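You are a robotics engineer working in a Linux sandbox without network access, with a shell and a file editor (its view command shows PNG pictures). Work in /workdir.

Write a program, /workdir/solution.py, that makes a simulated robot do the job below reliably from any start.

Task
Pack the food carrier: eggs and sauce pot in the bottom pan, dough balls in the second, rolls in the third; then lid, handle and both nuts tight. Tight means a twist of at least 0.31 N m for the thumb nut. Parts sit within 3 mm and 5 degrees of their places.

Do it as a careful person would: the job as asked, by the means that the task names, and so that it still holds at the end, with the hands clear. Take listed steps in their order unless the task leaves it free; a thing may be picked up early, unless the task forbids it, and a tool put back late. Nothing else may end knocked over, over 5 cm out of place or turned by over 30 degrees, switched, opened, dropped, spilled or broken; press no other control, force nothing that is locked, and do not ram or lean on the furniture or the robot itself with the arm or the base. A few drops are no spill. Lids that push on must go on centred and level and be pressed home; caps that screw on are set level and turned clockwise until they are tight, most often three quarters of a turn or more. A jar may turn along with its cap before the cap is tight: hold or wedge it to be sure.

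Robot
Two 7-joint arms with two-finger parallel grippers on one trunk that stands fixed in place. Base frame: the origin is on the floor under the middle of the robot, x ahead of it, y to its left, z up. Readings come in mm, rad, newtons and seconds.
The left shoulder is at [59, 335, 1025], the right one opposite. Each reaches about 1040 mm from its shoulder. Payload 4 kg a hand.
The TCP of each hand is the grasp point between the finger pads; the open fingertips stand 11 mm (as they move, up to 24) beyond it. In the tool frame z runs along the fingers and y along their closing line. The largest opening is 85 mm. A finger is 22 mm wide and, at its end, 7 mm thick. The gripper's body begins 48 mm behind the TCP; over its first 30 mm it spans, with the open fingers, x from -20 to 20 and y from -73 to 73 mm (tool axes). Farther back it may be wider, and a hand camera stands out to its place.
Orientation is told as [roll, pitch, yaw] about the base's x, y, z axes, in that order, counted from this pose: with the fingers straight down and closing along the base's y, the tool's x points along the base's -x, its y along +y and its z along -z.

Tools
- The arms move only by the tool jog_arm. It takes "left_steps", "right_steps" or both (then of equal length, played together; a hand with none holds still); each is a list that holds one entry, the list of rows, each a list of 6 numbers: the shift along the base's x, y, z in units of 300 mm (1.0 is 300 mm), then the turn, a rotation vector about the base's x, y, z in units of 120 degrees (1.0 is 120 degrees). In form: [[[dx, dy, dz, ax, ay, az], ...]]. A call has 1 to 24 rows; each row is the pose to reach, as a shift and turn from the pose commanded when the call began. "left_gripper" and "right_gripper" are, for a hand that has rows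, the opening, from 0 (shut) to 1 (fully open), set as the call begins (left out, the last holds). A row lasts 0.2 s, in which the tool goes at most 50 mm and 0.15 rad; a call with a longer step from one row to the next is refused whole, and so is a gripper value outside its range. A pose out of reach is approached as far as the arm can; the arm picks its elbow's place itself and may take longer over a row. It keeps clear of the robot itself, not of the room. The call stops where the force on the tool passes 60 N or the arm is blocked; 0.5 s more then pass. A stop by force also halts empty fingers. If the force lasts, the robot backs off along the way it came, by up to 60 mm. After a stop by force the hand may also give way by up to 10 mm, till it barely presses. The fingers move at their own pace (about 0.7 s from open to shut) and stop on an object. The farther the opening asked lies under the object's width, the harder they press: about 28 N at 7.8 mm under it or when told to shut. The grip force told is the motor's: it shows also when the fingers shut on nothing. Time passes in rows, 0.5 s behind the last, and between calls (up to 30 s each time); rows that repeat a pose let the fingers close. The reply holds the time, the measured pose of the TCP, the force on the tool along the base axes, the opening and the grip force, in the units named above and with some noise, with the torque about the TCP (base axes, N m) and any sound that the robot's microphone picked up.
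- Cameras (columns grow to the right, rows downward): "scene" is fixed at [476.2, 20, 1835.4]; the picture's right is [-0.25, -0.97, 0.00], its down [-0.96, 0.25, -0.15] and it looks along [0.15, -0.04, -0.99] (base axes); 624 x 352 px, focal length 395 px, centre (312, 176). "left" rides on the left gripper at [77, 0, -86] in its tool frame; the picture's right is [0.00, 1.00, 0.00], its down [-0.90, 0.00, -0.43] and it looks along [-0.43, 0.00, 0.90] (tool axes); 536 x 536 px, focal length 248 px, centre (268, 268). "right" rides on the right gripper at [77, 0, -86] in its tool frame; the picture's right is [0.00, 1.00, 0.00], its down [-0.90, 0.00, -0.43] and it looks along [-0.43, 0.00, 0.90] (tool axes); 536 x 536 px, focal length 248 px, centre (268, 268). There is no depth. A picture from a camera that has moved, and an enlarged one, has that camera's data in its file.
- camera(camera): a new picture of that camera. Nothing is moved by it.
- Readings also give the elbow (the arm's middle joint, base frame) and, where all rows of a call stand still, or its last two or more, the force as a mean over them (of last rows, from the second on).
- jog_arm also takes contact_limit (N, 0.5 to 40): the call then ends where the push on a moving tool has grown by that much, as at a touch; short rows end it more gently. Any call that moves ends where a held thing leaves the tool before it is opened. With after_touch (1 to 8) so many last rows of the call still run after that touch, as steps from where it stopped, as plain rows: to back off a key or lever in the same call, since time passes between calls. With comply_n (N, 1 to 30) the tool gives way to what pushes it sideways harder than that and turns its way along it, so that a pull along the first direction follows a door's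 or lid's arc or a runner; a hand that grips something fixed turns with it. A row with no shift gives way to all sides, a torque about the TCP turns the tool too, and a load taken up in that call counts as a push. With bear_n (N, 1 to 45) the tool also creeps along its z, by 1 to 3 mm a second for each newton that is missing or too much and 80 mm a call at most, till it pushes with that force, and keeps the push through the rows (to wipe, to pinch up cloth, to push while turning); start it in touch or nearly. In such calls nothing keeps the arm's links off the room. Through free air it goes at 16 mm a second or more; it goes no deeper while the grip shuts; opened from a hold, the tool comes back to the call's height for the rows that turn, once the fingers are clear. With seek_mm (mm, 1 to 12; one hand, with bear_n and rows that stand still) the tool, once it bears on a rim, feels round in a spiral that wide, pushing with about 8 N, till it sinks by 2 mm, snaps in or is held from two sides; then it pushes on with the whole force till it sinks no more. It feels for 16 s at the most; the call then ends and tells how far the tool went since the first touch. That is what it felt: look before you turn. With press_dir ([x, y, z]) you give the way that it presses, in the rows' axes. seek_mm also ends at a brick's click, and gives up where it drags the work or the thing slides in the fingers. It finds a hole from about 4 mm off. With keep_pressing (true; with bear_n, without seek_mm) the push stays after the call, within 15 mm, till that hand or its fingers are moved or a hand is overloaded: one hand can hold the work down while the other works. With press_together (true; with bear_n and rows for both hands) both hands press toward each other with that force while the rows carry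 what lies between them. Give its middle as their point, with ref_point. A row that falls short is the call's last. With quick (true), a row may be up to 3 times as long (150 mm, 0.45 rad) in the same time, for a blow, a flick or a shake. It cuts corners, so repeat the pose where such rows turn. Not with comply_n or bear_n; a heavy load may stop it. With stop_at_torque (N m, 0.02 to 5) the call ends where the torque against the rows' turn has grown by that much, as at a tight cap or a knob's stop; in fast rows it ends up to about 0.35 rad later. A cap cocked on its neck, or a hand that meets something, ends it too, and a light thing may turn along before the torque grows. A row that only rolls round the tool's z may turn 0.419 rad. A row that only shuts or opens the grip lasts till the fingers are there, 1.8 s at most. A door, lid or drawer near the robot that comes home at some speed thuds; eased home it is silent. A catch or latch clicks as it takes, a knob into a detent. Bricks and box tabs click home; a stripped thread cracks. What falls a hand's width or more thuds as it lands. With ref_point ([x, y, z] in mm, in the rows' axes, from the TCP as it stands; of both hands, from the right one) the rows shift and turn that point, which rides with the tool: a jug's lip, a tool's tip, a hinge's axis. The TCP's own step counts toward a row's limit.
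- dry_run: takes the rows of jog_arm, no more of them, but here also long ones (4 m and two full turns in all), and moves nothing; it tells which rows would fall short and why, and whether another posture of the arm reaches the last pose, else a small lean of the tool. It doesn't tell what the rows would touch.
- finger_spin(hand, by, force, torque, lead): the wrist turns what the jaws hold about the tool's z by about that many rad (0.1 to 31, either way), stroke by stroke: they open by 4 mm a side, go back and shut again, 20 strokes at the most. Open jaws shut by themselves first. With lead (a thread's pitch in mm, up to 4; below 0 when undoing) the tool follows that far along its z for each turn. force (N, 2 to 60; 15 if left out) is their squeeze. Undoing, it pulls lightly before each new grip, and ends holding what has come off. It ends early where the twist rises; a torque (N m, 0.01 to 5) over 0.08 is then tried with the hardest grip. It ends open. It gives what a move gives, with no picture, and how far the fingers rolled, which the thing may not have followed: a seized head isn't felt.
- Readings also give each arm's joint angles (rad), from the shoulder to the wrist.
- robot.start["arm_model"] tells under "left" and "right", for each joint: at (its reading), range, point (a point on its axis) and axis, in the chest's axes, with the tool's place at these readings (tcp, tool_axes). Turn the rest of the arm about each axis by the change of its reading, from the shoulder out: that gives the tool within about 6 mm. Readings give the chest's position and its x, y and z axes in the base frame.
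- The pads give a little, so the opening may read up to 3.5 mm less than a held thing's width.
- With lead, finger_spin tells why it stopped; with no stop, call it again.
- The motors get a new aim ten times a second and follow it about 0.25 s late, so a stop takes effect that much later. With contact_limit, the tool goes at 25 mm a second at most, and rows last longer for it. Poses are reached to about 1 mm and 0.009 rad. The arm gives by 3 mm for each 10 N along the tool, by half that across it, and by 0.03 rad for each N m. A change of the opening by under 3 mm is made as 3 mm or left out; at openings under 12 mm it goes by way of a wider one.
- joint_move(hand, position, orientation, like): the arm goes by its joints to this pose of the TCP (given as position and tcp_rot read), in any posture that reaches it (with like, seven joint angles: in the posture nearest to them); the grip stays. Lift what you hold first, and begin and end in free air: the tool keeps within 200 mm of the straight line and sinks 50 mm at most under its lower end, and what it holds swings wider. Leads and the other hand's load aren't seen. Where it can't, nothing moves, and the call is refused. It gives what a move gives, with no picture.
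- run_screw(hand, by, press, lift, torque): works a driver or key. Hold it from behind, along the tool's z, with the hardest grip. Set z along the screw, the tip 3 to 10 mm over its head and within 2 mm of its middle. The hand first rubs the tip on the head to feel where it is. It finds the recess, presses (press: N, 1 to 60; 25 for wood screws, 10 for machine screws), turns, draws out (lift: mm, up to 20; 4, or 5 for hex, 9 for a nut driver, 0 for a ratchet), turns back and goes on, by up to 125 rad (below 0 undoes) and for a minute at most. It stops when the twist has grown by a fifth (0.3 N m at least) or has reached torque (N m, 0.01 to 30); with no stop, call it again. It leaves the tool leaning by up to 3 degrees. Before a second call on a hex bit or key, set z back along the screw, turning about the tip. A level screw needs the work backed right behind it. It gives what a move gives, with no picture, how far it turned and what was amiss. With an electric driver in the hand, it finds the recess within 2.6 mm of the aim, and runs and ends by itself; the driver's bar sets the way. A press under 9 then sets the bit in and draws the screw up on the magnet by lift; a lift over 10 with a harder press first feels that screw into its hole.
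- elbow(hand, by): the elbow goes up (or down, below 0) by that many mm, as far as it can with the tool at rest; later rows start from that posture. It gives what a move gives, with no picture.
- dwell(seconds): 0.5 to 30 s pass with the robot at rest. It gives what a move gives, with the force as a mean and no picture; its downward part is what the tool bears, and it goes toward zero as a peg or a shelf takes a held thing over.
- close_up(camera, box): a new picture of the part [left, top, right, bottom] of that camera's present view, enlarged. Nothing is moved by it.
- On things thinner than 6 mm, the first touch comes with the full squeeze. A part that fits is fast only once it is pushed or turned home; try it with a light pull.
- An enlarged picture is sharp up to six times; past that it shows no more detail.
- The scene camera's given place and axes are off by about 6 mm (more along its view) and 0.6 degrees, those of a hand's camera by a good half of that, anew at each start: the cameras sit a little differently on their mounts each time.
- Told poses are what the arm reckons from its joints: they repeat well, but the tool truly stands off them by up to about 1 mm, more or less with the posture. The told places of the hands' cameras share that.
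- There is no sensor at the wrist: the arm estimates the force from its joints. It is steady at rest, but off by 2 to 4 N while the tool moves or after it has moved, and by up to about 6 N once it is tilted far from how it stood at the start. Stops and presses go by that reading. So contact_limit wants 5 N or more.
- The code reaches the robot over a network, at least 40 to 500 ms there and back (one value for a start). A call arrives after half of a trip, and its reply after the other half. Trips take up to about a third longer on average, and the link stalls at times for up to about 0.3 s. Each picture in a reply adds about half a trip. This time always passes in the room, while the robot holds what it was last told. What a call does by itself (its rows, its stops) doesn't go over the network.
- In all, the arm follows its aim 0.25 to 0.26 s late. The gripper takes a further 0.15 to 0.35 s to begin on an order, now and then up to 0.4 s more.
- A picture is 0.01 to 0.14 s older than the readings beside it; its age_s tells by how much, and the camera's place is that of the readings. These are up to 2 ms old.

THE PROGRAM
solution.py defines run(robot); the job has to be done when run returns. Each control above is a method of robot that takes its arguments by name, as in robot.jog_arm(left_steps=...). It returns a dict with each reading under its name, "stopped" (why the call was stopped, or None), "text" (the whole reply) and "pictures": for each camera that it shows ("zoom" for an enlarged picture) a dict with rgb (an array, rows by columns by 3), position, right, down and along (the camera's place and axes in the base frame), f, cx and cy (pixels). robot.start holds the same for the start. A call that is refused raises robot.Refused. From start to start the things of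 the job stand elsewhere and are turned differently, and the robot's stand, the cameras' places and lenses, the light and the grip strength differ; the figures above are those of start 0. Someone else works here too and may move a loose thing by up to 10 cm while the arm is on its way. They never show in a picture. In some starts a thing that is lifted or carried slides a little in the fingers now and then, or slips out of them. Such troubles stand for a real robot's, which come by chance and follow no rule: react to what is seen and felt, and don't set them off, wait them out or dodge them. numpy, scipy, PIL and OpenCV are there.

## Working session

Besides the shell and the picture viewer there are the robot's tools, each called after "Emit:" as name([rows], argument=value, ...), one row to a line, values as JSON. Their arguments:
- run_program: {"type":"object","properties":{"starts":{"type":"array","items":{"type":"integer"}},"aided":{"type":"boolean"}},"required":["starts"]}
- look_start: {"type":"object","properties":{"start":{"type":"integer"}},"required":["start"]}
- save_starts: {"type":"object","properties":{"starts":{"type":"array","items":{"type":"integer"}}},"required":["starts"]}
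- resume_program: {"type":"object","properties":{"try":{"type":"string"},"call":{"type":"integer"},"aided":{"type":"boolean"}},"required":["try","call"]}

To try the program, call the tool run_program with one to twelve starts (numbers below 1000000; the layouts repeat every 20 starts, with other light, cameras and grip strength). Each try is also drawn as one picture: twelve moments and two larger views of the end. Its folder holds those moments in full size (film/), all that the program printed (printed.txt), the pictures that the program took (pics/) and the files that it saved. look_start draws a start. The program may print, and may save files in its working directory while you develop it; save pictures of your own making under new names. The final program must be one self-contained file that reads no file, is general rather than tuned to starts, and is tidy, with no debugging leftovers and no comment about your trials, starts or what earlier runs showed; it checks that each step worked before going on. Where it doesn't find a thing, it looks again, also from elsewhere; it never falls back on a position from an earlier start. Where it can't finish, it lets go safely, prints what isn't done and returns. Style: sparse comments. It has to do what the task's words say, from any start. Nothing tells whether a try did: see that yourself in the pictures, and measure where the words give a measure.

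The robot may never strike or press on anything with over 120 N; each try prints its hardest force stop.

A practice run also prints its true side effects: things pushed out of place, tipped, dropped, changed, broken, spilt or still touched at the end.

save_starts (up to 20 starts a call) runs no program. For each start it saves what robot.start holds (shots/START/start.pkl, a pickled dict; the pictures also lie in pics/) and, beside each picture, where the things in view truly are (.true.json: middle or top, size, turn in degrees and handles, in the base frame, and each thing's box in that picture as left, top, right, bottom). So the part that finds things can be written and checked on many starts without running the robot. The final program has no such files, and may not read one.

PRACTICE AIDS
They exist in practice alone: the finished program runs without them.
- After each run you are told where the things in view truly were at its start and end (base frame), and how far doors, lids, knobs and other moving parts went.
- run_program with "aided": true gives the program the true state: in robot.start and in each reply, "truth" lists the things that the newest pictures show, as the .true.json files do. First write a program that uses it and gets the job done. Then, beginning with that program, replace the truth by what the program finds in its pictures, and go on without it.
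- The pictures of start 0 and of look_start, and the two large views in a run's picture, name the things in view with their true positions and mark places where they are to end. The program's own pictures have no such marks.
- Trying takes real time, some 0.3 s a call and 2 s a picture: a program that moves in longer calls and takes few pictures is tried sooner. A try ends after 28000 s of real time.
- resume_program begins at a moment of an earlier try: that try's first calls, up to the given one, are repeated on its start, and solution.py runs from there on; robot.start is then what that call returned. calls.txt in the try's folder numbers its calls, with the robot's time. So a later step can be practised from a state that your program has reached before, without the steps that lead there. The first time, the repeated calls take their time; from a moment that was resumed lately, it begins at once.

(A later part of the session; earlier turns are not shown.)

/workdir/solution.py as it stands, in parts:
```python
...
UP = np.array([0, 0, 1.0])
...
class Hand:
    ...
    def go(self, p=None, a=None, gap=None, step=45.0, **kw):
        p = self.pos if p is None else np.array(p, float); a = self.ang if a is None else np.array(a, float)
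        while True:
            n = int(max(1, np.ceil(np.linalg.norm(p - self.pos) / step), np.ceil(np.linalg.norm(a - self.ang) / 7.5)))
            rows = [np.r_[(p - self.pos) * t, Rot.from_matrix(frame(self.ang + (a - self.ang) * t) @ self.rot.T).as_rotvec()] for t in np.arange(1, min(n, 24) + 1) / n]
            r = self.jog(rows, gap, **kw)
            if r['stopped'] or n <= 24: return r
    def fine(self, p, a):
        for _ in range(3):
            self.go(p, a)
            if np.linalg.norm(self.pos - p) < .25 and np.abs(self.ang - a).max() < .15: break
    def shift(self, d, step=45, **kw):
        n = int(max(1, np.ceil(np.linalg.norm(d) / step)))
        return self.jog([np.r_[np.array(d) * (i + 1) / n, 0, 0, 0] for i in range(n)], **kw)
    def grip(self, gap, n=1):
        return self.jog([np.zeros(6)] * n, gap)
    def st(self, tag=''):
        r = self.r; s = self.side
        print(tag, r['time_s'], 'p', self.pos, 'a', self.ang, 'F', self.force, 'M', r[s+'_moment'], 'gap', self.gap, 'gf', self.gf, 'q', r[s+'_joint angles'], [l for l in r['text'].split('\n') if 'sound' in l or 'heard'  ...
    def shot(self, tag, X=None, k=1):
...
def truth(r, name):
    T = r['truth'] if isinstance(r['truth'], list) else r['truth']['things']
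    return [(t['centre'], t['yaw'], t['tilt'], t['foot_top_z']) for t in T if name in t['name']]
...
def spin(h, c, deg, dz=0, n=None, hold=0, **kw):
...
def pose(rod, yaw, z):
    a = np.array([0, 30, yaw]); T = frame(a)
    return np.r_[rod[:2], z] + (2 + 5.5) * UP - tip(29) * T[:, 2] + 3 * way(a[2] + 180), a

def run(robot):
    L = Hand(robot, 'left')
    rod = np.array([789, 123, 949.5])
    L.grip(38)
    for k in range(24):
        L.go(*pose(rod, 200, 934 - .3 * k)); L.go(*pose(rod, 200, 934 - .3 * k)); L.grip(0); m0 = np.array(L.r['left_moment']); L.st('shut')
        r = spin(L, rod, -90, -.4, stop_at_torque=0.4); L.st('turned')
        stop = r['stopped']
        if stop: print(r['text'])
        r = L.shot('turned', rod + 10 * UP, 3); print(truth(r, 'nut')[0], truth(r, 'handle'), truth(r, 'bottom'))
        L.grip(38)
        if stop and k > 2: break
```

Emit:
resume_program(try="011_start0", call=136, aided=true)

```text
start 0: the program ran to its end; ended at 439 s after 115 calls; force stops 0; side effects: none; picture: runs/012_start0/film.png
truly, at the start (base frame, mm): stacking pan middle [629.0, 305.0, 757.0], turned -90.0 degrees; stacking pan middle [799.0, 305.0, 757.0], turned -90.0 degrees; boiled egg middle [594.0, -113.0, 748.0], turned -88.0 degrees; boiled egg middle [594.0, -198.0, 748.0], turned -88.0 degrees; sauce pot middle [594.0, -280.0, 747.0], turned -90.0 degrees; dough ball middle [678.0, -107.0, 745.0], turned -84.0 degrees; dough ball middle [678.0, -182.0, 745.0], turned -84.0 degrees; dough ball middle [678.0, -257.0, 745.0], turned -84.0 degrees; knotted roll middle [674.0, -345.0, 748.0], turned -90.0 degrees; knotted roll middle [764.0, -345.0, 748.0], turned -90.0 degrees; carrier lid middle [804.0, -175.0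, 742.0], turned -90.0 degrees; carrier handle middle [744.0, 450.0, 763.0], turned 0.0 degrees; thumb nut middle [614.0, 140.0, 736.0], turned -90.0 degrees; thumb nut middle [614.0, 75.0, 736.0], turned -90.0 degrees; carrier parts board middle [714.0, 40.0, 725.0], turned -90.0 degrees; bottom pan middle [789.0, 40.0, 839.0], turned -90.0 degrees
truly, at the end (base frame, mm): stacking pan middle [789.0, 41.0, 818.0], turned -90.0 degrees; stacking pan middle [789.0, 39.0, 872.0], turned -90.0 degrees; boiled egg middle [594.0, -113.0, 748.0], turned -88.0 degrees; boiled egg middle [594.0, -198.0, 748.0], turned -88.0 degrees; sauce pot middle [594.0, -280.0, 747.0], turned -90.0 degrees; dough ball middle [678.0, -107.0, 745.0], turned -84.0 degrees; dough ball middle [678.0, -182.0, 745.0], turned -84.0 degrees; dough ball middle [678.0, -257.0, 745.0], turned -84.0 degrees; knotted roll middle [674.0, -345.0, 748.0], turned -90.0 degrees; knotted roll middle [764.0, -345.0, 748.0], turned -90.0 degrees; carrier lid middle [788.0, 39.0, 909.0], turned -90.0 degrees; carrier handle middle [788.0, 41.0, 941.0], turned -90.0 degrees; thumb nut middle [788.0, 123.0, 936.0], turned 94.0 degrees; thumb nut middle [614.0, 75.0, 736.0], turned -90.0 degrees; bottom pan middle [789.0, 40.0, 839.0], turned -90.0 degrees; carrier parts board middle [714.0, 40.0, 725.0], turned -90.0 degrees
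9.0])]
shut 410.3 p [780.2 120.1 957. ] a [ -0.57  29.91 199.23] F [ 1.3  1.7 -1. ] M [-0.1, 0.13, 0.25] gap 27.6 gf 28.0 q [0.419, 0.887, -0.024, 0.895, 0.449, 1.021, -0.939] []
turned 413.6 p [785.5 131.5 956.6] a [ -0.63  29.91 109.38] F [-2.3  1.2  1.3] M [0.27, 0.02, 0.33] gap 27.6 gf 27.9 q [-0.112, 1.127, -0.86, 0.585, 0.339, 1.283, 0.963] []
([788.0, 123.0, 936.0], -138.0, 0, [928.0, 944.0]) [([788.0, 41.0, 940.0], -89.0, 2, [902.0, 978.0])] [([788.0, 40.0, 839.0], -90.0, 0, [728.0, 949.0])]
shut 422.4 p [780.3 120.1 957.6] a [ -0.23  30.31 199.63] F [ 0.4  1.5 -1. ] M [-0.08, 0.34, 0.51] gap 27.6 gf 27.8 q [0.415, 0.881, -0.035, 0.906, 0.466, 1.011, -0.958] []
turned 425.5 p [785.6 131.4 957.4] a [ -0.4   30.08 109.61] F [-4.6  2.9 -0.1] M [-0.23, 0.01, 0.31] gap 27.6 gf 28.2 q [-0.11, 1.126, -0.852, 0.579, 0.325, 1.285, 0.967] []
([788.0, 123.0, 936.0], 132.0, 0, [928.0, 944.0]) [([788.0, 41.0, 941.0], -89.0, 3, [901.0, 981.0])] [([789.0, 40.0, 839.0], -90.0, 0, [728.0, 949.0])]
shut 434.4 p [780.  119.4 956.6] a [ -0.52  29.91 199.69] F [ 1.2  2.7 -0.7] M [-0.17, 0.19, 0.28] gap 28.1 gf 27.7 q [0.435, 0.887, 0.012, 0.894, 0.417, 1.018, -0.934] []
   STOP stopped in row 6 (left hand): the torque grew by the amount asked; the commanded pose is now the measured one
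turned 436.6 p [779.4 126.1 956.7] a [ -0.4   29.97 161.63] F [-1.1  1.1 -0.5] M [-0.09, -0.02, 0.04] gap 27.6 gf 27.6 q [0.089, 0.813, -0.384, 1.107, 0.391, 0.756, -0.183] []
time_s: 436.6
left_position: [779.4, 126.1, 956.7]
left_tcp_rot: [-0.007, 0.523, 2.821]
left_ft_force: [-1.1, 1.1, -0.5]
left_moment: [-0.09, -0.02, 0.04]
left_finger_gap: 27.6
left_grip_force: 27.6
left_joint angles: [0.089, 0.813, -0.384, 1.107, 0.391, 0.756, -0.183]
left_elbow: [364.1, 308.9, 1315.0]
right_position: [600.0, -249.7, 1000.6]
right_tcp_rot: [0.004, 0.174, -3.14]
right_ft_force: [0.1, 0.3, -0.2]
right_moment: [-0.1, -0.03, -0.18]
right_finger_gap: 45.6
right_grip_force: 0.0
right_joint angles: [-0.227, 0.564, -0.665, 1.381, 0.435, 1.161, -0.476]
right_elbow: [274.2, -386.0, 1382.9]
left joints allow a turn about the tool's z of: [3.665, -3.665]
chest position: [0.1, -0.1, 1024.8]
chest axes: [[1.0, 0.0, 0.0], [0.0, 1.0, 0.0], [0.0, 0.0, 1.0]]
stopped in row 6 (left hand): the torque grew by the amount asked; the commanded pose is now the measured one
([788.0, 123.0, 936.0], 94.0, 0, [928.0, 944.0]) [([788.0, 41.0, 941.0], -90.0, 3, [901.0, 981.0])] [([789.0, 40.0, 839.0], -90.0, 0, [728.0, 949.0])]
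```

```bash
cd /workdir; grep -v "^left\|^right\|^chest\|^time" runs/012_start0/printed.txt | cut -c1-150 | sed 's/ q \[.*//'; cd runs/012_start0/pics; ls *png | tr '\n' ' '
```

```text
   STOP stopped in row 8 (left hand): the force on the tool changed by as much as was asked; the commanded pose now lies on the row's line, as far alo
shut 215.5 p [779.9 119.2 961.5] a [  0.    30.19 200.37] F [-0.2  2.1 -0.7] M [-0.29, -0.08, 0.28] gap 28.8 gf 27.5
turned 218.6 p [786.  132.1 960.9] a [ -0.52  30.14 110.12] F [3.7 0.9 1.9] M [-0.03, 0.02, 0.42] gap 27.6 gf 27.7
([789.0, 123.0, 941.0], -138.0, 0, [933.0, 949.0]) [([788.0, 40.0, 939.0], -90.0, 1, [903.0, 975.0])] [([789.0, 40.0, 839.0], -90.0, 0, [728.0, 949.0]
shut 228.2 p [779.7 119.5 962.6] a [ -0.06  30.08 199.8 ] F [-1.   0.  -1.2] M [-0.24, -0.3, 0.4] gap 27.6 gf 27.5
turned 231.3 p [785.9 132.9 962.4] a [ -0.23  29.91 109.72] F [ 1.3 -1.   2.5] M [0.09, -0.16, 0.23] gap 27.6 gf 27.4
([789.0, 123.0, 941.0], 132.0, 0, [933.0, 949.0]) [([788.0, 40.0, 939.0], -90.0, 1, [902.0, 975.0])] [([789.0, 40.0, 839.0], -90.0, 0, [728.0, 949.0])
shut 240.0 p [780.8 119.9 961.8] a [  0.23  29.97 199.92] F [ 2.4  0.5 -2.3] M [-0.24, -0.07, 0.4] gap 27.6 gf 27.8
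turned 243.3 p [786.1 131.7 961.4] a [  0.    29.97 109.89] F [ 4.8 -1.1 -0.3] M [-0.03, 0.04, 0.16] gap 27.6 gf 27.6
([789.0, 123.0, 941.0], 42.0, 0, [933.0, 949.0]) [([788.0, 40.0, 939.0], -90.0, 1, [903.0, 975.0])] [([789.0, 40.0, 839.0], -90.0, 0, [728.0, 949.0])]
shut 253.1 p [780.2 119.7 961.3] a [  0.    30.02 199.69] F [-2.1  2.5 -0.6] M [-0.22, 0.06, 0.15] gap 27.6 gf 27.3
turned 256.3 p [785.9 132.  960.8] a [ -0.11  30.02 110.12] F [-1.5  0.8 -1.2] M [-0.25, -0.12, 0.32] gap 27.6 gf 27.8
([789.0, 123.0, 940.0], -48.0, 0, [932.0, 948.0]) [([788.0, 40.0, 939.0], -90.0, 1, [902.0, 975.0])] [([789.0, 40.0, 839.0], -90.0, 0, [728.0, 949.0])
shut 265.2 p [780.7 119.8 961. ] a [  0.23  30.02 199.92] F [ 0.2  1.7 -3.5] M [-0.18, -0.34, 0.24] gap 27.6 gf 28.0
turned 268.3 p [786.3 131.4 960.4] a [  0.    29.97 109.78] F [ 5.3 -0.5  0.8] M [0.04, -0.01, 0.35] gap 27.6 gf 28.2
([789.0, 123.0, 940.0], -138.0, 0, [932.0, 948.0]) [([788.0, 40.0, 939.0], -90.0, 1, [903.0, 975.0])] [([789.0, 40.0, 839.0], -90.0, 0, [728.0, 949.0]
shut 277.7 p [781.1 120.  960.7] a [  0.    29.91 199.92] F [ 1.9 -0.3 -1.6] M [-0.29, -0.08, 0.39] gap 27.6 gf 27.7
turned 280.9 p [786.1 131.4 960.2] a [ -0.11  29.91 109.95] F [ 5.7  0.5 -1.2] M [-0.1, 0.08, 0.22] gap 27.6 gf 28.0
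([789.0, 123.0, 940.0], 132.0, 0, [932.0, 948.0]) [([788.0, 40.0, 939.0], -90.0, 1, [903.0, 975.0])] [([789.0, 40.0, 839.0], -90.0, 0, [728.0, 949.0])
shut 290.6 p [780.4 120.1 960.3] a [ -0.17  30.02 199.69] F [ 0.9 -0.1 -1.5] M [0.02, -0.02, 0.33] gap 27.6 gf 27.7
turned 293.7 p [786.1 131.9 959.7] a [ -0.4   29.91 109.43] F [0.2 0.4 0.2] M [0.01, -0.01, 0.13] gap 27.6 gf 27.9
([789.0, 123.0, 939.0], 42.0, 0, [931.0, 947.0]) [([788.0, 40.0, 939.0], -90.0, 1, [902.0, 975.0])] [([789.0, 40.0, 839.0], -90.0, 0, [728.0, 949.0])]
shut 302.6 p [780.6 119.6 959.2] a [ -0.17  30.19 200.32] F [-0.1  0.1 -2.4] M [-0.13, -0.08, 0.24] gap 27.6 gf 27.7
turned 306.3 p [785.8 131.8 958.7] a [ -0.29  30.02 110.01] F [-0.6 -3.2 -1. ] M [0.11, -0.27, 0.45] gap 27.6 gf 28.3
([788.0, 123.0, 939.0], -48.0, 0, [931.0, 947.0]) [([788.0, 40.0, 939.0], -90.0, 1, [902.0, 975.0])] [([789.0, 40.0, 839.0], -90.0, 0, [728.0, 949.0])
shut 314.6 p [781.  119.9 960. ] a [  0.    29.51 200.2 ] F [ 1.1 -0.3 -1.8] M [-0.06, -0.19, 0.21] gap 27.6 gf 28.2
turned 317.8 p [785.7 131.8 959.7] a [ -0.23  29.56 109.84] F [1.2 0.8 0.8] M [0.13, -0.2, 0.31] gap 27.6 gf 28.3
([788.0, 123.0, 939.0], -138.0, 0, [931.0, 947.0]) [([788.0, 40.0, 939.0], -90.0, 1, [902.0, 975.0])] [([789.0, 40.0, 839.0], -90.0, 0, [728.0, 949.0]
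shut 326.3 p [780.4 120.1 960. ] a [ -0.29  29.68 199.69] F [ 0.2  2.9 -1.2] M [-0.16, -0.17, 0.29] gap 27.6 gf 27.4
turned 329.5 p [785.6 131.6 959.3] a [ -0.4   29.91 109.89] F [-2.3  1.8 -0.7] M [-0.17, -0.12, 0.39] gap 27.6 gf 27.9
([788.0, 123.0, 939.0], 132.0, 0, [931.0, 947.0]) [([788.0, 40.0, 939.0], -90.0, 1, [902.0, 975.0])] [([789.0, 40.0, 839.0], -90.0, 0, [728.0, 949.0])
shut 338.1 p [779.5 119.5 959.5] a [  0.11  29.79 200.2 ] F [ 0.6  1.2 -0.2] M [-0.06, 0.11, 0.35] gap 27.6 gf 27.8
turned 341.3 p [785.5 132.6 958.8] a [ -0.11  30.14 109.89] F [-1.8  0.9 -0.7] M [0.25, -0.31, 0.36] gap 27.6 gf 27.3
([788.0, 123.0, 938.0], 42.0, 0, [930.0, 946.0]) [([788.0, 40.0, 939.0], -90.0, 1, [902.0, 975.0])] [([789.0, 40.0, 839.0], -90.0, 0, [728.0, 949.0])]
shut 349.7 p [780.3 120.1 958.7] a [ -0.23  30.02 199.69] F [ 2.1  2.3 -2.6] M [-0.36, -0.11, 0.08] gap 27.6 gf 27.8
turned 354.1 p [785.4 131.7 957.9] a [ -0.17  30.19 110.01] F [ 0.   1.2 -0.6] M [0.19, 0.14, 0.22] gap 27.6 gf 28.2
([788.0, 123.0, 938.0], -48.0, 0, [930.0, 946.0]) [([788.0, 40.0, 939.0], -90.0, 1, [902.0, 975.0])] [([789.0, 40.0, 839.0], -90.0, 0, [728.0, 949.0])
shut 362.4 p [781.2 120.4 958.1] a [  0.11  29.74 200.09] F [ 1.8  0.1 -2.9] M [-0.01, -0.18, 0.21] gap 27.6 gf 27.8
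turned 366.4 p [786.1 130.8 957.5] a [ -0.11  29.62 109.89] F [2.1 1.7 0. ] M [-0.23, 0.0, 0.17] gap 27.6 gf 27.3
([788.0, 123.0, 938.0], -138.0, 0, [930.0, 946.0]) [([788.0, 40.0, 939.0], -90.0, 1, [902.0, 975.0])] [([789.0, 40.0, 839.0], -90.0, 0, [728.0, 949.0]
shut 375.0 p [780.4 120.2 958.9] a [  0.    29.79 200.2 ] F [-0.4  0.3 -0.3] M [-0.2, -0.06, 0.35] gap 27.6 gf 27.8
turned 378.1 p [785.7 131.7 958. ] a [ -0.11  29.79 110.01] F [ 0.3 -0.2 -0.9] M [0.23, -0.08, 0.2] gap 27.6 gf 28.0
([788.0, 123.0, 937.0], 132.0, 0, [929.0, 945.0]) [([788.0, 40.0, 939.0], -90.0, 1, [902.0, 975.0])] [([789.0, 40.0, 839.0], -90.0, 0, [728.0, 949.0])
shut 386.6 p [781.3 120.4 958.2] a [ -0.29  29.91 199.57] F [ 1.2  2.  -1.1] M [-0.21, -0.06, 0.35] gap 27.6 gf 27.9
turned 389.8 p [785.9 131.  957.7] a [ -0.29  29.91 109.61] F [ 0.2  2.8 -0.8] M [0.23, -0.12, 0.4] gap 27.6 gf 27.9
([788.0, 123.0, 937.0], 42.0, 0, [929.0, 945.0]) [([788.0, 40.0, 939.0], -90.0, 1, [903.0, 975.0])] [([788.0, 40.0, 839.0], -90.0, 0, [728.0, 949.0])]
shut 398.4 p [781.5 120.7 957.4] a [  0.29  30.02 200.09] F [ 1.1  0.4 -2.2] M [-0.2, -0.15, 0.26] gap 27.6 gf 27.6
turned 401.7 p [785.6 130.4 956.7] a [  0.    29.91 110.18] F [-0.2  0.2  0.2] M [0.07, 0.15, 0.33] gap 27.6 gf 28.5
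([788.0, 123.0, 937.0], -48.0, 0, [929.0, 945.0]) [([788.0, 41.0, 939.0], -89.0, 1, [902.0, 976.0])] [([788.0, 40.0, 839.0], -90.0, 0, [728.0, 949.0])
shut 410.3 p [780.2 120.1 957. ] a [ -0.57  29.91 199.23] F [ 1.3  1.7 -1. ] M [-0.1, 0.13, 0.25] gap 27.6 gf 28.0
turned 413.6 p [785.5 131.5 956.6] a [ -0.63  29.91 109.38] F [-2.3  1.2  1.3] M [0.27, 0.02, 0.33] gap 27.6 gf 27.9
([788.0, 123.0, 936.0], -138.0, 0, [928.0, 944.0]) [([788.0, 41.0, 940.0], -89.0, 2, [902.0, 978.0])] [([788.0, 40.0, 839.0], -90.0, 0, [728.0, 949.0]
shut 422.4 p [780.3 120.1 957.6] a [ -0.23  30.31 199.63] F [ 0.4  1.5 -1. ] M [-0.08, 0.34, 0.51] gap 27.6 gf 27.8
turned 425.5 p [785.6 131.4 957.4] a [ -0.4   30.08 109.61] F [-4.6  2.9 -0.1] M [-0.23, 0.01, 0.31] gap 27.6 gf 28.2
([788.0, 123.0, 936.0], 132.0, 0, [928.0, 944.0]) [([788.0, 41.0, 941.0], -89.0, 3, [901.0, 981.0])] [([789.0, 40.0, 839.0], -90.0, 0, [728.0, 949.0])
shut 434.4 p [780.  119.4 956.6] a [ -0.52  29.91 199.69] F [ 1.2  2.7 -0.7] M [-0.17, 0.19, 0.28] gap 28.1 gf 27.7
   STOP stopped in row 6 (left hand): the torque grew by the amount asked; the commanded pose is now the measured one
turned 436.6 p [779.4 126.1 956.7] a [ -0.4   29.97 161.63] F [-1.1  1.1 -0.5] M [-0.09, -0.02, 0.04] gap 27.6 gf 27.6
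stopped in row 6 (left hand): the torque grew by the amount asked; the commanded pose is now the measured one
([788.0, 123.0, 936.0], 94.0, 0, [928.0, 944.0]) [([788.0, 41.0, 941.0], -90.0, 3, [901.0, 981.0])] [([789.0, 40.0, 839.0], -90.0, 0, [728.0, 949.0])]
173_zoom.png 180_zoom.png 187_zoom.png 194_zoom.png 201_zoom.png 208_zoom.png 215_zoom.png 221_zoom.png 228_zoom.png 235_zoom.png 241_zoom.png 248_zoom.png 254_zoom.png 261_zoom.png 268_zoom.png 274_zoom.png 281_zoom.png 287_zoom.png 294_zoom.png 
```

View /workdir/runs/012_start0/film.png

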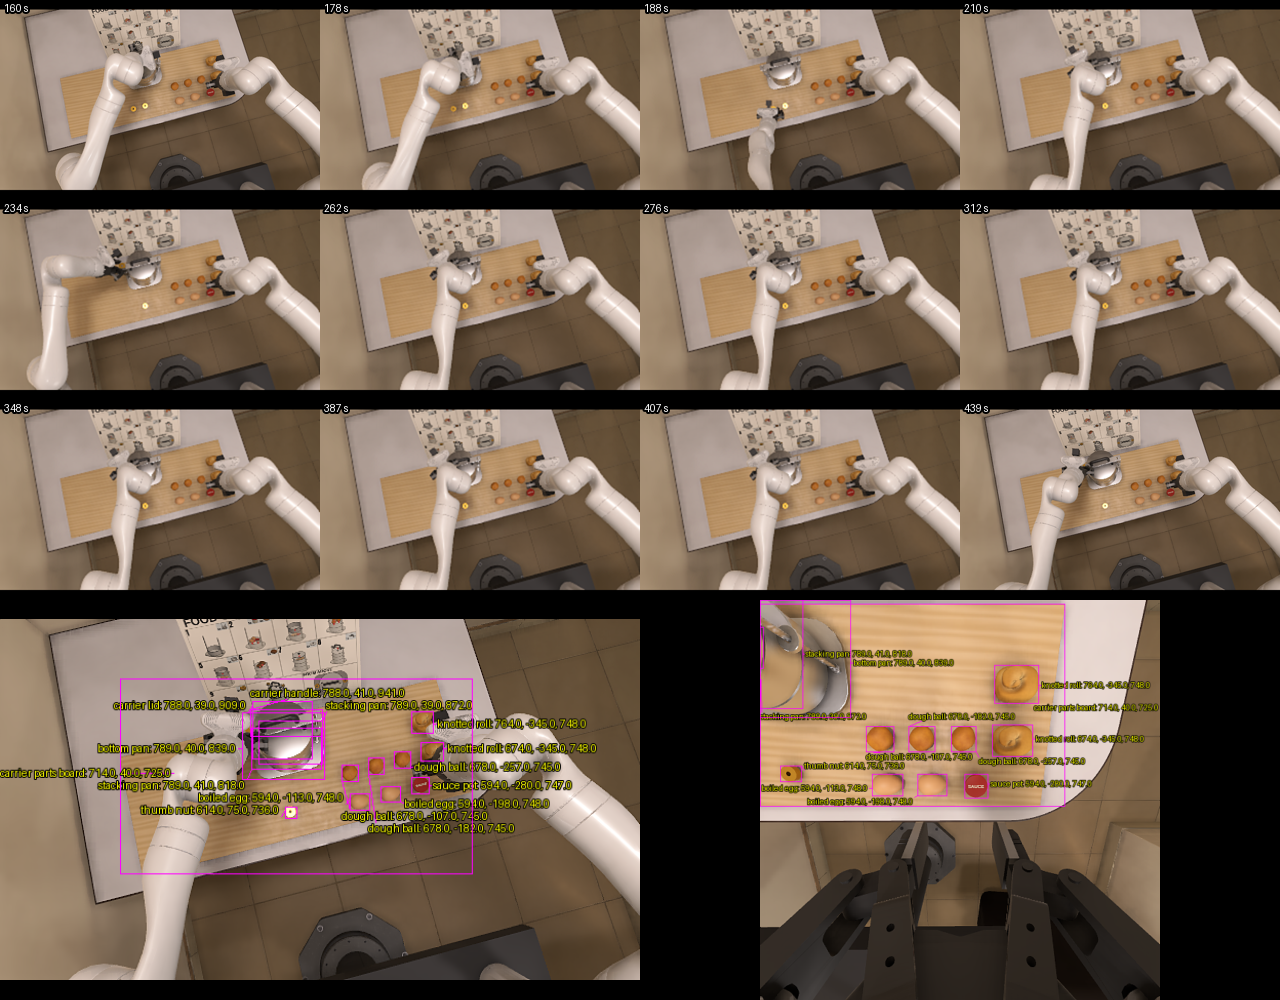

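```bash
cd /workdir; tail -8 runs/012_start0/calls.txt; python3 - <<'EOF'
s=open('solution.py').read()
s=s[:s.index('def run(')]+'''
def run(robot):
    L = Hand(robot, 'left')
    rod = np.array([788.3, 123, 949.5])
    L.grip(38)
    for k in range(2):
        L.go(*pose(rod, 191, 928.5)); L.go(*pose(rod, 191, 928.5)); L.grip(0, 4); L.st('shut')
        for j in range(12):
            r = spin(L, rod, -6, 0, hold=4); L.st('turned')
            if j == 0: print(r['text'])
            if j % 2: r = L.shot('turned', rod + 10 * UP, 3); print(truth(r, 'nut')[0], truth(r, 'handle'), truth(r, 'bottom'))
        L.grip(38, 4); L.st('open')
'''
open('solution.py','w').write(s)
EOF
```

```text
244 425.9 s close_up
245 428.2 s jog_arm
246 431.7 s jog_arm
247 432.9 s jog_arm
248 434.4 s jog_arm
249 436.6 s jog_arm
250 437.0 s close_up
251 438.8 s jog_arm
```

Emit:
resume_program(try="012_start0", call=250, aided=true)

```text
start 0: the program ran to its end; ended at 511 s after 45 calls; force stops 0; side effects: none; picture: runs/013_start0/film.png
truly, at the start (base frame, mm): stacking pan middle [629.0, 305.0, 757.0], turned -90.0 degrees; stacking pan middle [799.0, 305.0, 757.0], turned -90.0 degrees; boiled egg middle [594.0, -113.0, 748.0], turned -88.0 degrees; boiled egg middle [594.0, -198.0, 748.0], turned -88.0 degrees; sauce pot middle [594.0, -280.0, 747.0], turned -90.0 degrees; dough ball middle [678.0, -107.0, 745.0], turned -84.0 degrees; dough ball middle [678.0, -182.0, 745.0], turned -84.0 degrees; dough ball middle [678.0, -257.0, 745.0], turned -84.0 degrees; knotted roll middle [674.0, -345.0, 748.0], turned -90.0 degrees; knotted roll middle [764.0, -345.0, 748.0], turned -90.0 degrees; carrier lid middle [804.0, -175.0, 742.0], turned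 -90.0 degrees; carrier handle middle [744.0, 450.0, 763.0], turned 0.0 degrees; thumb nut middle [614.0, 140.0, 736.0], turned -90.0 degrees; thumb nut middle [614.0, 75.0, 736.0], turned -90.0 degrees; carrier parts board middle [714.0, 40.0, 725.0], turned -90.0 degrees; bottom pan middle [789.0, 40.0, 839.0], turned -90.0 degrees
truly, at the end (base frame, mm): stacking pan middle [789.0, 40.0, 818.0], turned -90.0 degrees; stacking pan middle [789.0, 39.0, 872.0], turned -90.0 degrees; boiled egg middle [594.0, -113.0, 748.0], turned -88.0 degrees; boiled egg middle [594.0, -198.0, 748.0], turned -88.0 degrees; sauce pot middle [594.0, -280.0, 747.0], turned -90.0 degrees; dough ball middle [678.0, -107.0, 745.0], turned -84.0 degrees; dough ball middle [678.0, -182.0, 745.0], turned -84.0 degrees; dough ball middle [678.0, -257.0, 745.0], turned -84.0 degrees; knotted roll middle [674.0, -345.0, 748.0], turned -90.0 degrees; knotted roll middle [764.0, -345.0, 748.0], turned -90.0 degrees; carrier lid middle [788.0, 39.0, 909.0], turned -90.0 degrees; carrier handle middle [788.0, 42.0, 943.0], turned -90.0 degrees; thumb nut middle [788.0, 123.0, 935.0], turned -39.0 degrees; thumb nut middle [614.0, 75.0, 736.0], turned -90.0 degrees; bottom pan middle [789.0, 40.0, 839.0], turned -90.0 degrees; carrier parts board middle [714.0, 40.0, 725.0], turned -90.0 degrees
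.429] []
turned 488.9 p [780.6 125.  956.6] a [  0.    29.91 167.19] F [ 2.   1.5 -0.8] M [-0.11, 0.18, 0.35] gap 28.1 gf 27.2 q [0.148, 0.806, -0.305, 1.1, 0.38, 0.761, -0.293] []
([788.0, 123.0, 936.0], 9.0, 0, [928.0, 944.0]) [([788.0, 42.0, 942.0], -90.0, 4, [900.0, 984.0])] [([789.0, 40.0, 839.0], -90.0, 0, [728.0, 949.0])]
turned 491.5 p [780.6 126.  956.5] a [ -0.11  29.91 161.23] F [ 1.   1.3 -0.6] M [-0.21, 0.08, 0.33] gap 28.1 gf 27.4 q [0.089, 0.817, -0.377, 1.098, 0.365, 0.757, -0.155] []
turned 493.5 p [781.1 126.6 956.3] a [ -0.23  29.91 155.33] F [1.5 1.7 0.1] M [-0.15, 0.02, 0.39] gap 27.6 gf 28.1 q [0.033, 0.833, -0.447, 1.086, 0.351, 0.768, -0.017] []
([788.0, 123.0, 936.0], -3.0, 0, [928.0, 944.0]) [([788.0, 42.0, 942.0], -90.0, 5, [900.0, 985.0])] [([789.0, 40.0, 839.0], -90.0, 0, [728.0, 949.0])]
turned 496.2 p [781.3 127.8 956.2] a [ -0.17  30.02 149.2 ] F [ 0.6  1.4 -0.7] M [-0.1, -0.11, 0.32] gap 27.6 gf 27.6 q [-0.019, 0.857, -0.518, 1.065, 0.337, 0.791, 0.122] []
turned 498.2 p [781.8 128.4 956.2] a [ -0.23  29.97 143.3 ] F [ 0.6  0.7 -0.6] M [0.15, 0.03, 0.45] gap 27.6 gf 28.0 q [-0.065, 0.887, -0.583, 1.031, 0.325, 0.827, 0.26] []
([788.0, 123.0, 936.0], -15.0, 0, [928.0, 944.0]) [([788.0, 42.0, 942.0], -90.0, 5, [900.0, 985.0])] [([789.0, 40.0, 839.0], -90.0, 0, [728.0, 949.0])]
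turned 500.9 p [782.4 129.3 956.3] a [ -0.23  30.02 137.28] F [ 0.1  0.1 -0.2] M [-0.08, -0.17, 0.49] gap 27.6 gf 28.0 q [-0.098, 0.92, -0.644, 0.984, 0.314, 0.878, 0.394] []
turned 502.9 p [783.1 130.1 956. ] a [ -0.29  30.08 131.09] F [ 0.7 -0.2 -1.2] M [0.01, -0.08, 0.37] gap 27.6 gf 27.0 q [-0.122, 0.96, -0.698, 0.925, 0.307, 0.944, 0.529] []
([788.0, 123.0, 935.0], -27.0, 0, [927.0, 944.0]) [([788.0, 42.0, 942.0], -90.0, 5, [900.0, 985.0])] [([789.0, 40.0, 839.0], -90.0, 0, [728.0, 949.0])]
turned 505.7 p [783.9 130.5 956.1] a [ -0.23  30.08 125.31] F [ 2.3 -0.1 -1. ] M [-0.12, 0.07, 0.22] gap 27.6 gf 28.1 q [-0.134, 1.0, -0.742, 0.855, 0.3, 1.019, 0.654] []
turned 507.6 p [784.6 131.3 956.2] a [ -0.11  29.91 119.46] F [-0.1  1.9 -2.1] M [-0.16, -0.12, 0.48] gap 27.6 gf 27.4 q [-0.131, 1.045, -0.777, 0.757, 0.295, 1.115, 0.778] []
([788.0, 123.0, 935.0], -39.0, 0, [927.0, 943.0]) [([788.0, 42.0, 942.0], -90.0, 5, [900.0, 985.0])] [([789.0, 40.0, 839.0], -90.0, 0, [728.0, 949.0])]
open 510.5 p [784.6 130.4 956.2] a [ -0.11  29.91 119.  ] F [-0.5 -0.4 -1.6] M [-0.1, -0.12, 0.4] gap 37.9 gf 0.1 q [-0.131, 1.049, -0.778, 0.752, 0.295, 1.122, 0.785] []
```

```bash
cd /workdir; grep -n "close_up" runs/012_start0/calls.txt | tail -8; grep "^turned\|^shut\|^open" runs/013_start0/printed.txt | sed 's/ q \[.*//; s/ p \[.*\] a / /' ; python3 - <<'EOF'
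s=open('solution.py').read()
s=s[:s.index('def run(')]+'''
def run(robot):
    L = Hand(robot, 'left'); R = Hand(robot, 'right')
    L.grip(38); L.shift([0, 0, 60]); L.go([600, 350, 1020], [0, 20, 160])
    rod = np.array([788.7, -43, 949.5])
    N = np.array([614, 75, 728.])
    p, a = pose(N, 216, 728)
    R.go(p + 220 * UP, a, gap=44); R.go(p + 60 * UP, a); R.shot('nut before')
    R.fine(p + 25 * UP, a); R.shift([0, 0, -25], step=8); R.st('at nut'); R.grip(0); R.st('gripped')
    R.shift([0, 0, 20], step=10)
    p, a = pose(rod, 246, 949.5)
    R.go([630, -40, 1000], a); R.go(p + 30 * UP, a); R.fine(p + 8 * UP, a); r = R.shot('nut hover', rod + 20 * UP, 3); print(truth(r, 'nut'))
    n = [t for t in truth(r, 'nut') if t[0][2] > 900 and t[0][1] < 0][0]
    R.fine(R.pos + (rod - n[0]) * [1, 1, 0], a); r = R.shot('nut hover', rod + 20 * UP, 5); print(truth(r, 'nut')); R.st('hover')
    R.shift([0, 0, -30], step=2, contact_limit=5); R.st('touch'); r = R.shot('nut on', rod + 10 * UP, 5); print(truth(r, 'nut'))
    for k in range(17):
        if k: R.go(*pose(rod, 246, 933.7 - .3125 * k)); R.grip(0)
        r = spin(R, rod, -90, -.3, hold=3); R.st('turned')
        if k % 4 == 0 or k > 13: r = R.shot('turned'); print(truth(r, 'nut'), truth(r, 'handle'), truth(r, 'lid'))
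        R.grip(38)
    for k in range(4):
        R.go(*pose(rod, 246, 928)); R.go(*pose(rod, 246, 928)); R.grip(0, 4); R.st('shut')
        for j in range(6):
            r = spin(R, rod, -15, 0, hold=4); R.st('turned')
            r = R.shot('turned'); print(truth(r, 'nut'), truth(r, 'handle'), truth(r, 'bottom'))
        R.grip(38, 4); R.st('open')
'''
open('solution.py','w').write(s)
EOF
```

```text
208:208 354.5 s close_up
214:214 366.9 s close_up
220:220 378.6 s close_up
226:226 390.3 s close_up
232:232 402.1 s close_up
238:238 414.0 s close_up
244:244 425.9 s close_up
250:250 437.0 s close_up
shut 443.9 [ -0.23  30.08 191.21] F [ 1.8 -2.  -1.9] M [-0.06, -0.17, 0.31] gap 29.5 gf 27.6
turned 445.9 [ -0.23  30.14 185.42] F [-0.7 -2.1 -1.7] M [0.06, -0.3, 0.45] gap 29.5 gf 27.4
turned 447.9 [ -0.11  30.14 179.28] F [-0.9 -2.9 -0.7] M [-0.08, -0.13, 0.4] gap 29.5 gf 27.7
turned 450.7 [ -0.23  30.08 172.98] F [-1.2 -0.7  0.2] M [-0.27, -0.1, 0.29] gap 29.5 gf 27.9
turned 452.6 [ -0.17  30.08 167.02] F [-1.5 -1.4 -1.5] M [-0.31, -0.34, 0.34] gap 29.5 gf 28.0
turned 455.3 [ -0.23  30.14 161.23] F [-1.1 -0.2 -1.6] M [-0.31, -0.25, 0.18] gap 29.5 gf 28.1
turned 457.3 [ -0.23  30.08 155.1 ] F [-0.6  1.2 -2.7] M [-0.44, -0.32, 0.16] gap 29.5 gf 28.0
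turned 459.9 [ -0.17  30.08 149.08] F [-0.8  1.4 -2.1] M [-0.26, -0.21, 0.37] gap 29.5 gf 27.7
turned 461.9 [ -0.29  30.02 143.3 ] F [-0.2 -0.3 -2.3] M [-0.13, -0.3, 0.45] gap 29.5 gf 27.8
turned 464.6 [ -0.29  29.79 137.4 ] F [-2.8  0.5 -1.4] M [0.01, -0.02, 0.36] gap 29.5 gf 27.9
turned 466.6 [ -0.29  30.08 131.21] F [-1.5  0.7 -1.3] M [-0.16, -0.27, 0.51] gap 29.5 gf 27.8
turned 469.3 [ -0.29  29.91 125.08] F [-2.6 -1.2 -0.2] M [0.18, -0.03, 0.35] gap 29.5 gf 27.7
turned 471.2 [ -0.29  29.79 119.18] F [-0.5  0.  -1.4] M [-0.19, 0.01, 0.45] gap 29.5 gf 27.8
open 473.8 [ -0.29  29.79 119.12] F [-0.6  0.1 -1.3] M [-0.2, 0.01, 0.38] gap 37.9 gf 0.1
shut 480.3 [  0.17  30.08 191.32] F [ 1.4 -0.5 -0.1] M [-0.07, -0.02, 0.32] gap 29.3 gf 27.9
turned 482.2 [  0.    30.08 185.13] F [3.2 1.8 0.4] M [-0.25, 0.17, 0.23] gap 28.8 gf 27.5
turned 484.2 [ -0.06  29.97 179.22] F [2.1 2.4 0.1] M [-0.14, -0.07, 0.06] gap 28.1 gf 27.6
turned 486.8 [  0.    29.91 173.26] F [ 1.2  3.3 -0.3] M [-0.32, -0.07, 0.1] gap 28.1 gf 27.7
turned 488.9 [  0.    29.91 167.19] F [ 2.   1.5 -0.8] M [-0.11, 0.18, 0.35] gap 28.1 gf 27.2
turned 491.5 [ -0.11  29.91 161.23] F [ 1.   1.3 -0.6] M [-0.21, 0.08, 0.33] gap 28.1 gf 27.4
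turned 493.5 [ -0.23  29.91 155.33] F [1.5 1.7 0.1] M [-0.15, 0.02, 0.39] gap 27.6 gf 28.1
turned 496.2 [ -0.17  30.02 149.2 ] F [ 0.6  1.4 -0.7] M [-0.1, -0.11, 0.32] gap 27.6 gf 27.6
turned 498.2 [ -0.23  29.97 143.3 ] F [ 0.6  0.7 -0.6] M [0.15, 0.03, 0.45] gap 27.6 gf 28.0
turned 500.9 [ -0.23  30.02 137.28] F [ 0.1  0.1 -0.2] M [-0.08, -0.17, 0.49] gap 27.6 gf 28.0
turned 502.9 [ -0.29  30.08 131.09] F [ 0.7 -0.2 -1.2] M [0.01, -0.08, 0.37] gap 27.6 gf 27.0
turned 505.7 [ -0.23  30.08 125.31] F [ 2.3 -0.1 -1. ] M [-0.12, 0.07, 0.22] gap 27.6 gf 28.1
turned 507.6 [ -0.11  29.91 119.46] F [-0.1  1.9 -2.1] M [-0.16, -0.12, 0.48] gap 27.6 gf 27.4
open 510.5 [ -0.11  29.91 119.  ] F [-0.5 -0.4 -1.6] M [-0.1, -0.12, 0.4] gap 37.9 gf 0.1
```

Emit:
resume_program(try="012_start0", call=220, aided=true)

```text
start 0: the program ran to its end; ended at 703 s after 161 calls; force stops 0; side effects: none; picture: runs/014_start0/film.png
truly, at the start (base frame, mm): stacking pan middle [629.0, 305.0, 757.0], turned -90.0 degrees; stacking pan middle [799.0, 305.0, 757.0], turned -90.0 degrees; boiled egg middle [594.0, -113.0, 748.0], turned -88.0 degrees; boiled egg middle [594.0, -198.0, 748.0], turned -88.0 degrees; sauce pot middle [594.0, -280.0, 747.0], turned -90.0 degrees; dough ball middle [678.0, -107.0, 745.0], turned -84.0 degrees; dough ball middle [678.0, -182.0, 745.0], turned -84.0 degrees; dough ball middle [678.0, -257.0, 745.0], turned -84.0 degrees; knotted roll middle [674.0, -345.0, 748.0], turned -90.0 degrees; knotted roll middle [764.0, -345.0, 748.0], turned -90.0 degrees; carrier lid middle [804.0, -175.0, 742.0], turned -90.0 degrees; carrier handle middle [744.0, 450.0, 763.0], turned 0.0 degrees; thumb nut middle [614.0, 140.0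, 736.0], turned -90.0 degrees; thumb nut middle [614.0, 75.0, 736.0], turned -90.0 degrees; carrier parts board middle [714.0, 40.0, 725.0], turned -90.0 degrees; bottom pan middle [789.0, 40.0, 839.0], turned -90.0 degrees
truly, at the end (base frame, mm): stacking pan middle [787.0, 37.0, 818.0], turned -91.0 degrees; stacking pan middle [788.0, 36.0, 871.0], turned -91.0 degrees; boiled egg middle [594.0, -113.0, 748.0], turned -88.0 degrees; boiled egg middle [594.0, -198.0, 748.0], turned -88.0 degrees; sauce pot middle [594.0, -280.0, 747.0], turned -90.0 degrees; dough ball middle [678.0, -107.0, 745.0], turned -84.0 degrees; dough ball middle [678.0, -182.0, 745.0], turned -84.0 degrees; dough ball middle [678.0, -257.0, 745.0], turned -84.0 degrees; knotted roll middle [674.0, -345.0, 748.0], turned -90.0 degrees; knotted roll middle [764.0, -345.0, 748.0], turned -90.0 degrees; carrier lid middle [787.0, 37.0, 908.0], turned -92.0 degrees; carrier handle middle [787.0, 37.0, 938.0], turned -92.0 degrees; thumb nut middle [789.0, 120.0, 937.0], turned 157.0 degrees; thumb nut middle [785.0, -46.0, 937.0], turned 179.0 degrees; bottom pan middle [787.0, 37.0, 839.0], turned -91.0 degrees; carrier parts board middle [714.0, 40.0, 725.0], turned -90.0 degrees
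8, 1.127, -0.803, 0.562, 0.344, 1.213, 0.787] []
turned 684.8 p [784.4 -50.5 955.7] a [ -0.11  30.19 230.8 ] F [ 4.4  1.  -0.5] M [-0.01, -0.19, -0.18] gap 27.6 gf 27.7 q [0.014, 1.023, -0.738, 0.799, 0.394, 0.995, 0.443] []
[([789.0, 120.0, 937.0], 158.0, 0, [929.0, 945.0]), ([789.0, -46.0, 938.0], -106.0, 0, [930.0, 946.0])] [([789.0, 38.0, 938.0], -91.0, 0, [903.0, 972.0])] [([789.0, 37.0, 839.0], -90.0, 0, [728.0, 949.0])]
turned 687.6 p [783.2 -49.1 955.2] a [ -0.23  30.42 215.73] F [6.4 0.8 0.4] M [0.2, 0.0, -0.14] gap 27.6 gf 27.8 q [0.082, 0.935, -0.588, 0.934, 0.421, 0.857, 0.096] []
[([789.0, 120.0, 937.0], 158.0, 0, [929.0, 945.0]), ([788.0, -46.0, 938.0], -121.0, 0, [930.0, 946.0])] [([789.0, 38.0, 938.0], -91.0, 0, [903.0, 972.0])] [([789.0, 37.0, 839.0], -90.0, 0, [728.0, 949.0])]
turned 690.5 p [781.8 -47.9 955.6] a [ -0.29  30.42 200.89] F [ 5.1  0.3 -1.6] M [0.24, -0.08, -0.2] gap 27.6 gf 27.5 q [0.201, 0.885, -0.417, 0.977, 0.45, 0.817, -0.246] []
[([789.0, 120.0, 937.0], 158.0, 0, [929.0, 945.0]), ([788.0, -46.0, 938.0], -136.0, 0, [930.0, 946.0])] [([788.0, 37.0, 938.0], -91.0, 0, [903.0, 972.0])] [([789.0, 37.0, 839.0], -90.0, 0, [728.0, 949.0])]
turned 693.3 p [780.4 -46.3 955.1] a [ -0.63  30.19 185.42] F [ 3.2 -0.5 -1.6] M [0.12, -0.29, -0.08] gap 27.6 gf 27.5 q [0.337, 0.88, -0.25, 0.942, 0.473, 0.871, -0.574] []
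[([789.0, 120.0, 937.0], 158.0, 0, [929.0, 945.0]), ([787.0, -46.0, 938.0], -151.0, 0, [930.0, 946.0])] [([788.0, 37.0, 938.0], -91.0, 0, [903.0, 972.0])] [([788.0, 37.0, 839.0], -91.0, 0, [728.0, 949.0])]
turned 696.2 p [779.7 -44.9 955.3] a [ -0.52  30.19 170.68] F [ 4.  -2.2 -1.6] M [0.44, -0.13, -0.12] gap 27.6 gf 27.3 q [0.454, 0.925, -0.117, 0.831, 0.482, 1.002, -0.848] []
[([789.0, 120.0, 937.0], 157.0, 0, [929.0, 945.0]), ([786.0, -46.0, 938.0], -166.0, 0, [930.0, 946.0])] [([787.0, 37.0, 938.0], -92.0, 0, [903.0, 972.0])] [([788.0, 37.0, 839.0], -91.0, 0, [728.0, 949.0])]
turned 699.2 p [779.5 -43.5 955.1] a [ -0.4   30.31 155.62] F [ 3.9 -3.1 -1.4] M [0.01, -0.12, 0.06] gap 27.6 gf 27.8 q [0.538, 1.028, -0.017, 0.606, 0.469, 1.222, -1.066] []
[([789.0, 120.0, 937.0], 157.0, 0, [929.0, 945.0]), ([786.0, -46.0, 937.0], 179.0, 0, [929.0, 945.0])] [([787.0, 37.0, 938.0], -92.0, 0, [903.0, 973.0])] [([787.0, 37.0, 839.0], -91.0, 0, [728.0, 949.0])]
open 702.4 p [779.4 -43.5 955.1] a [ -0.4   30.19 155.62] F [-0.3 -0.6 -1.5] M [-0.04, -0.27, 0.0] gap 37.9 gf 0.0 q [0.538, 1.028, -0.017, 0.606, 0.469, 1.222, -1.066] []
```

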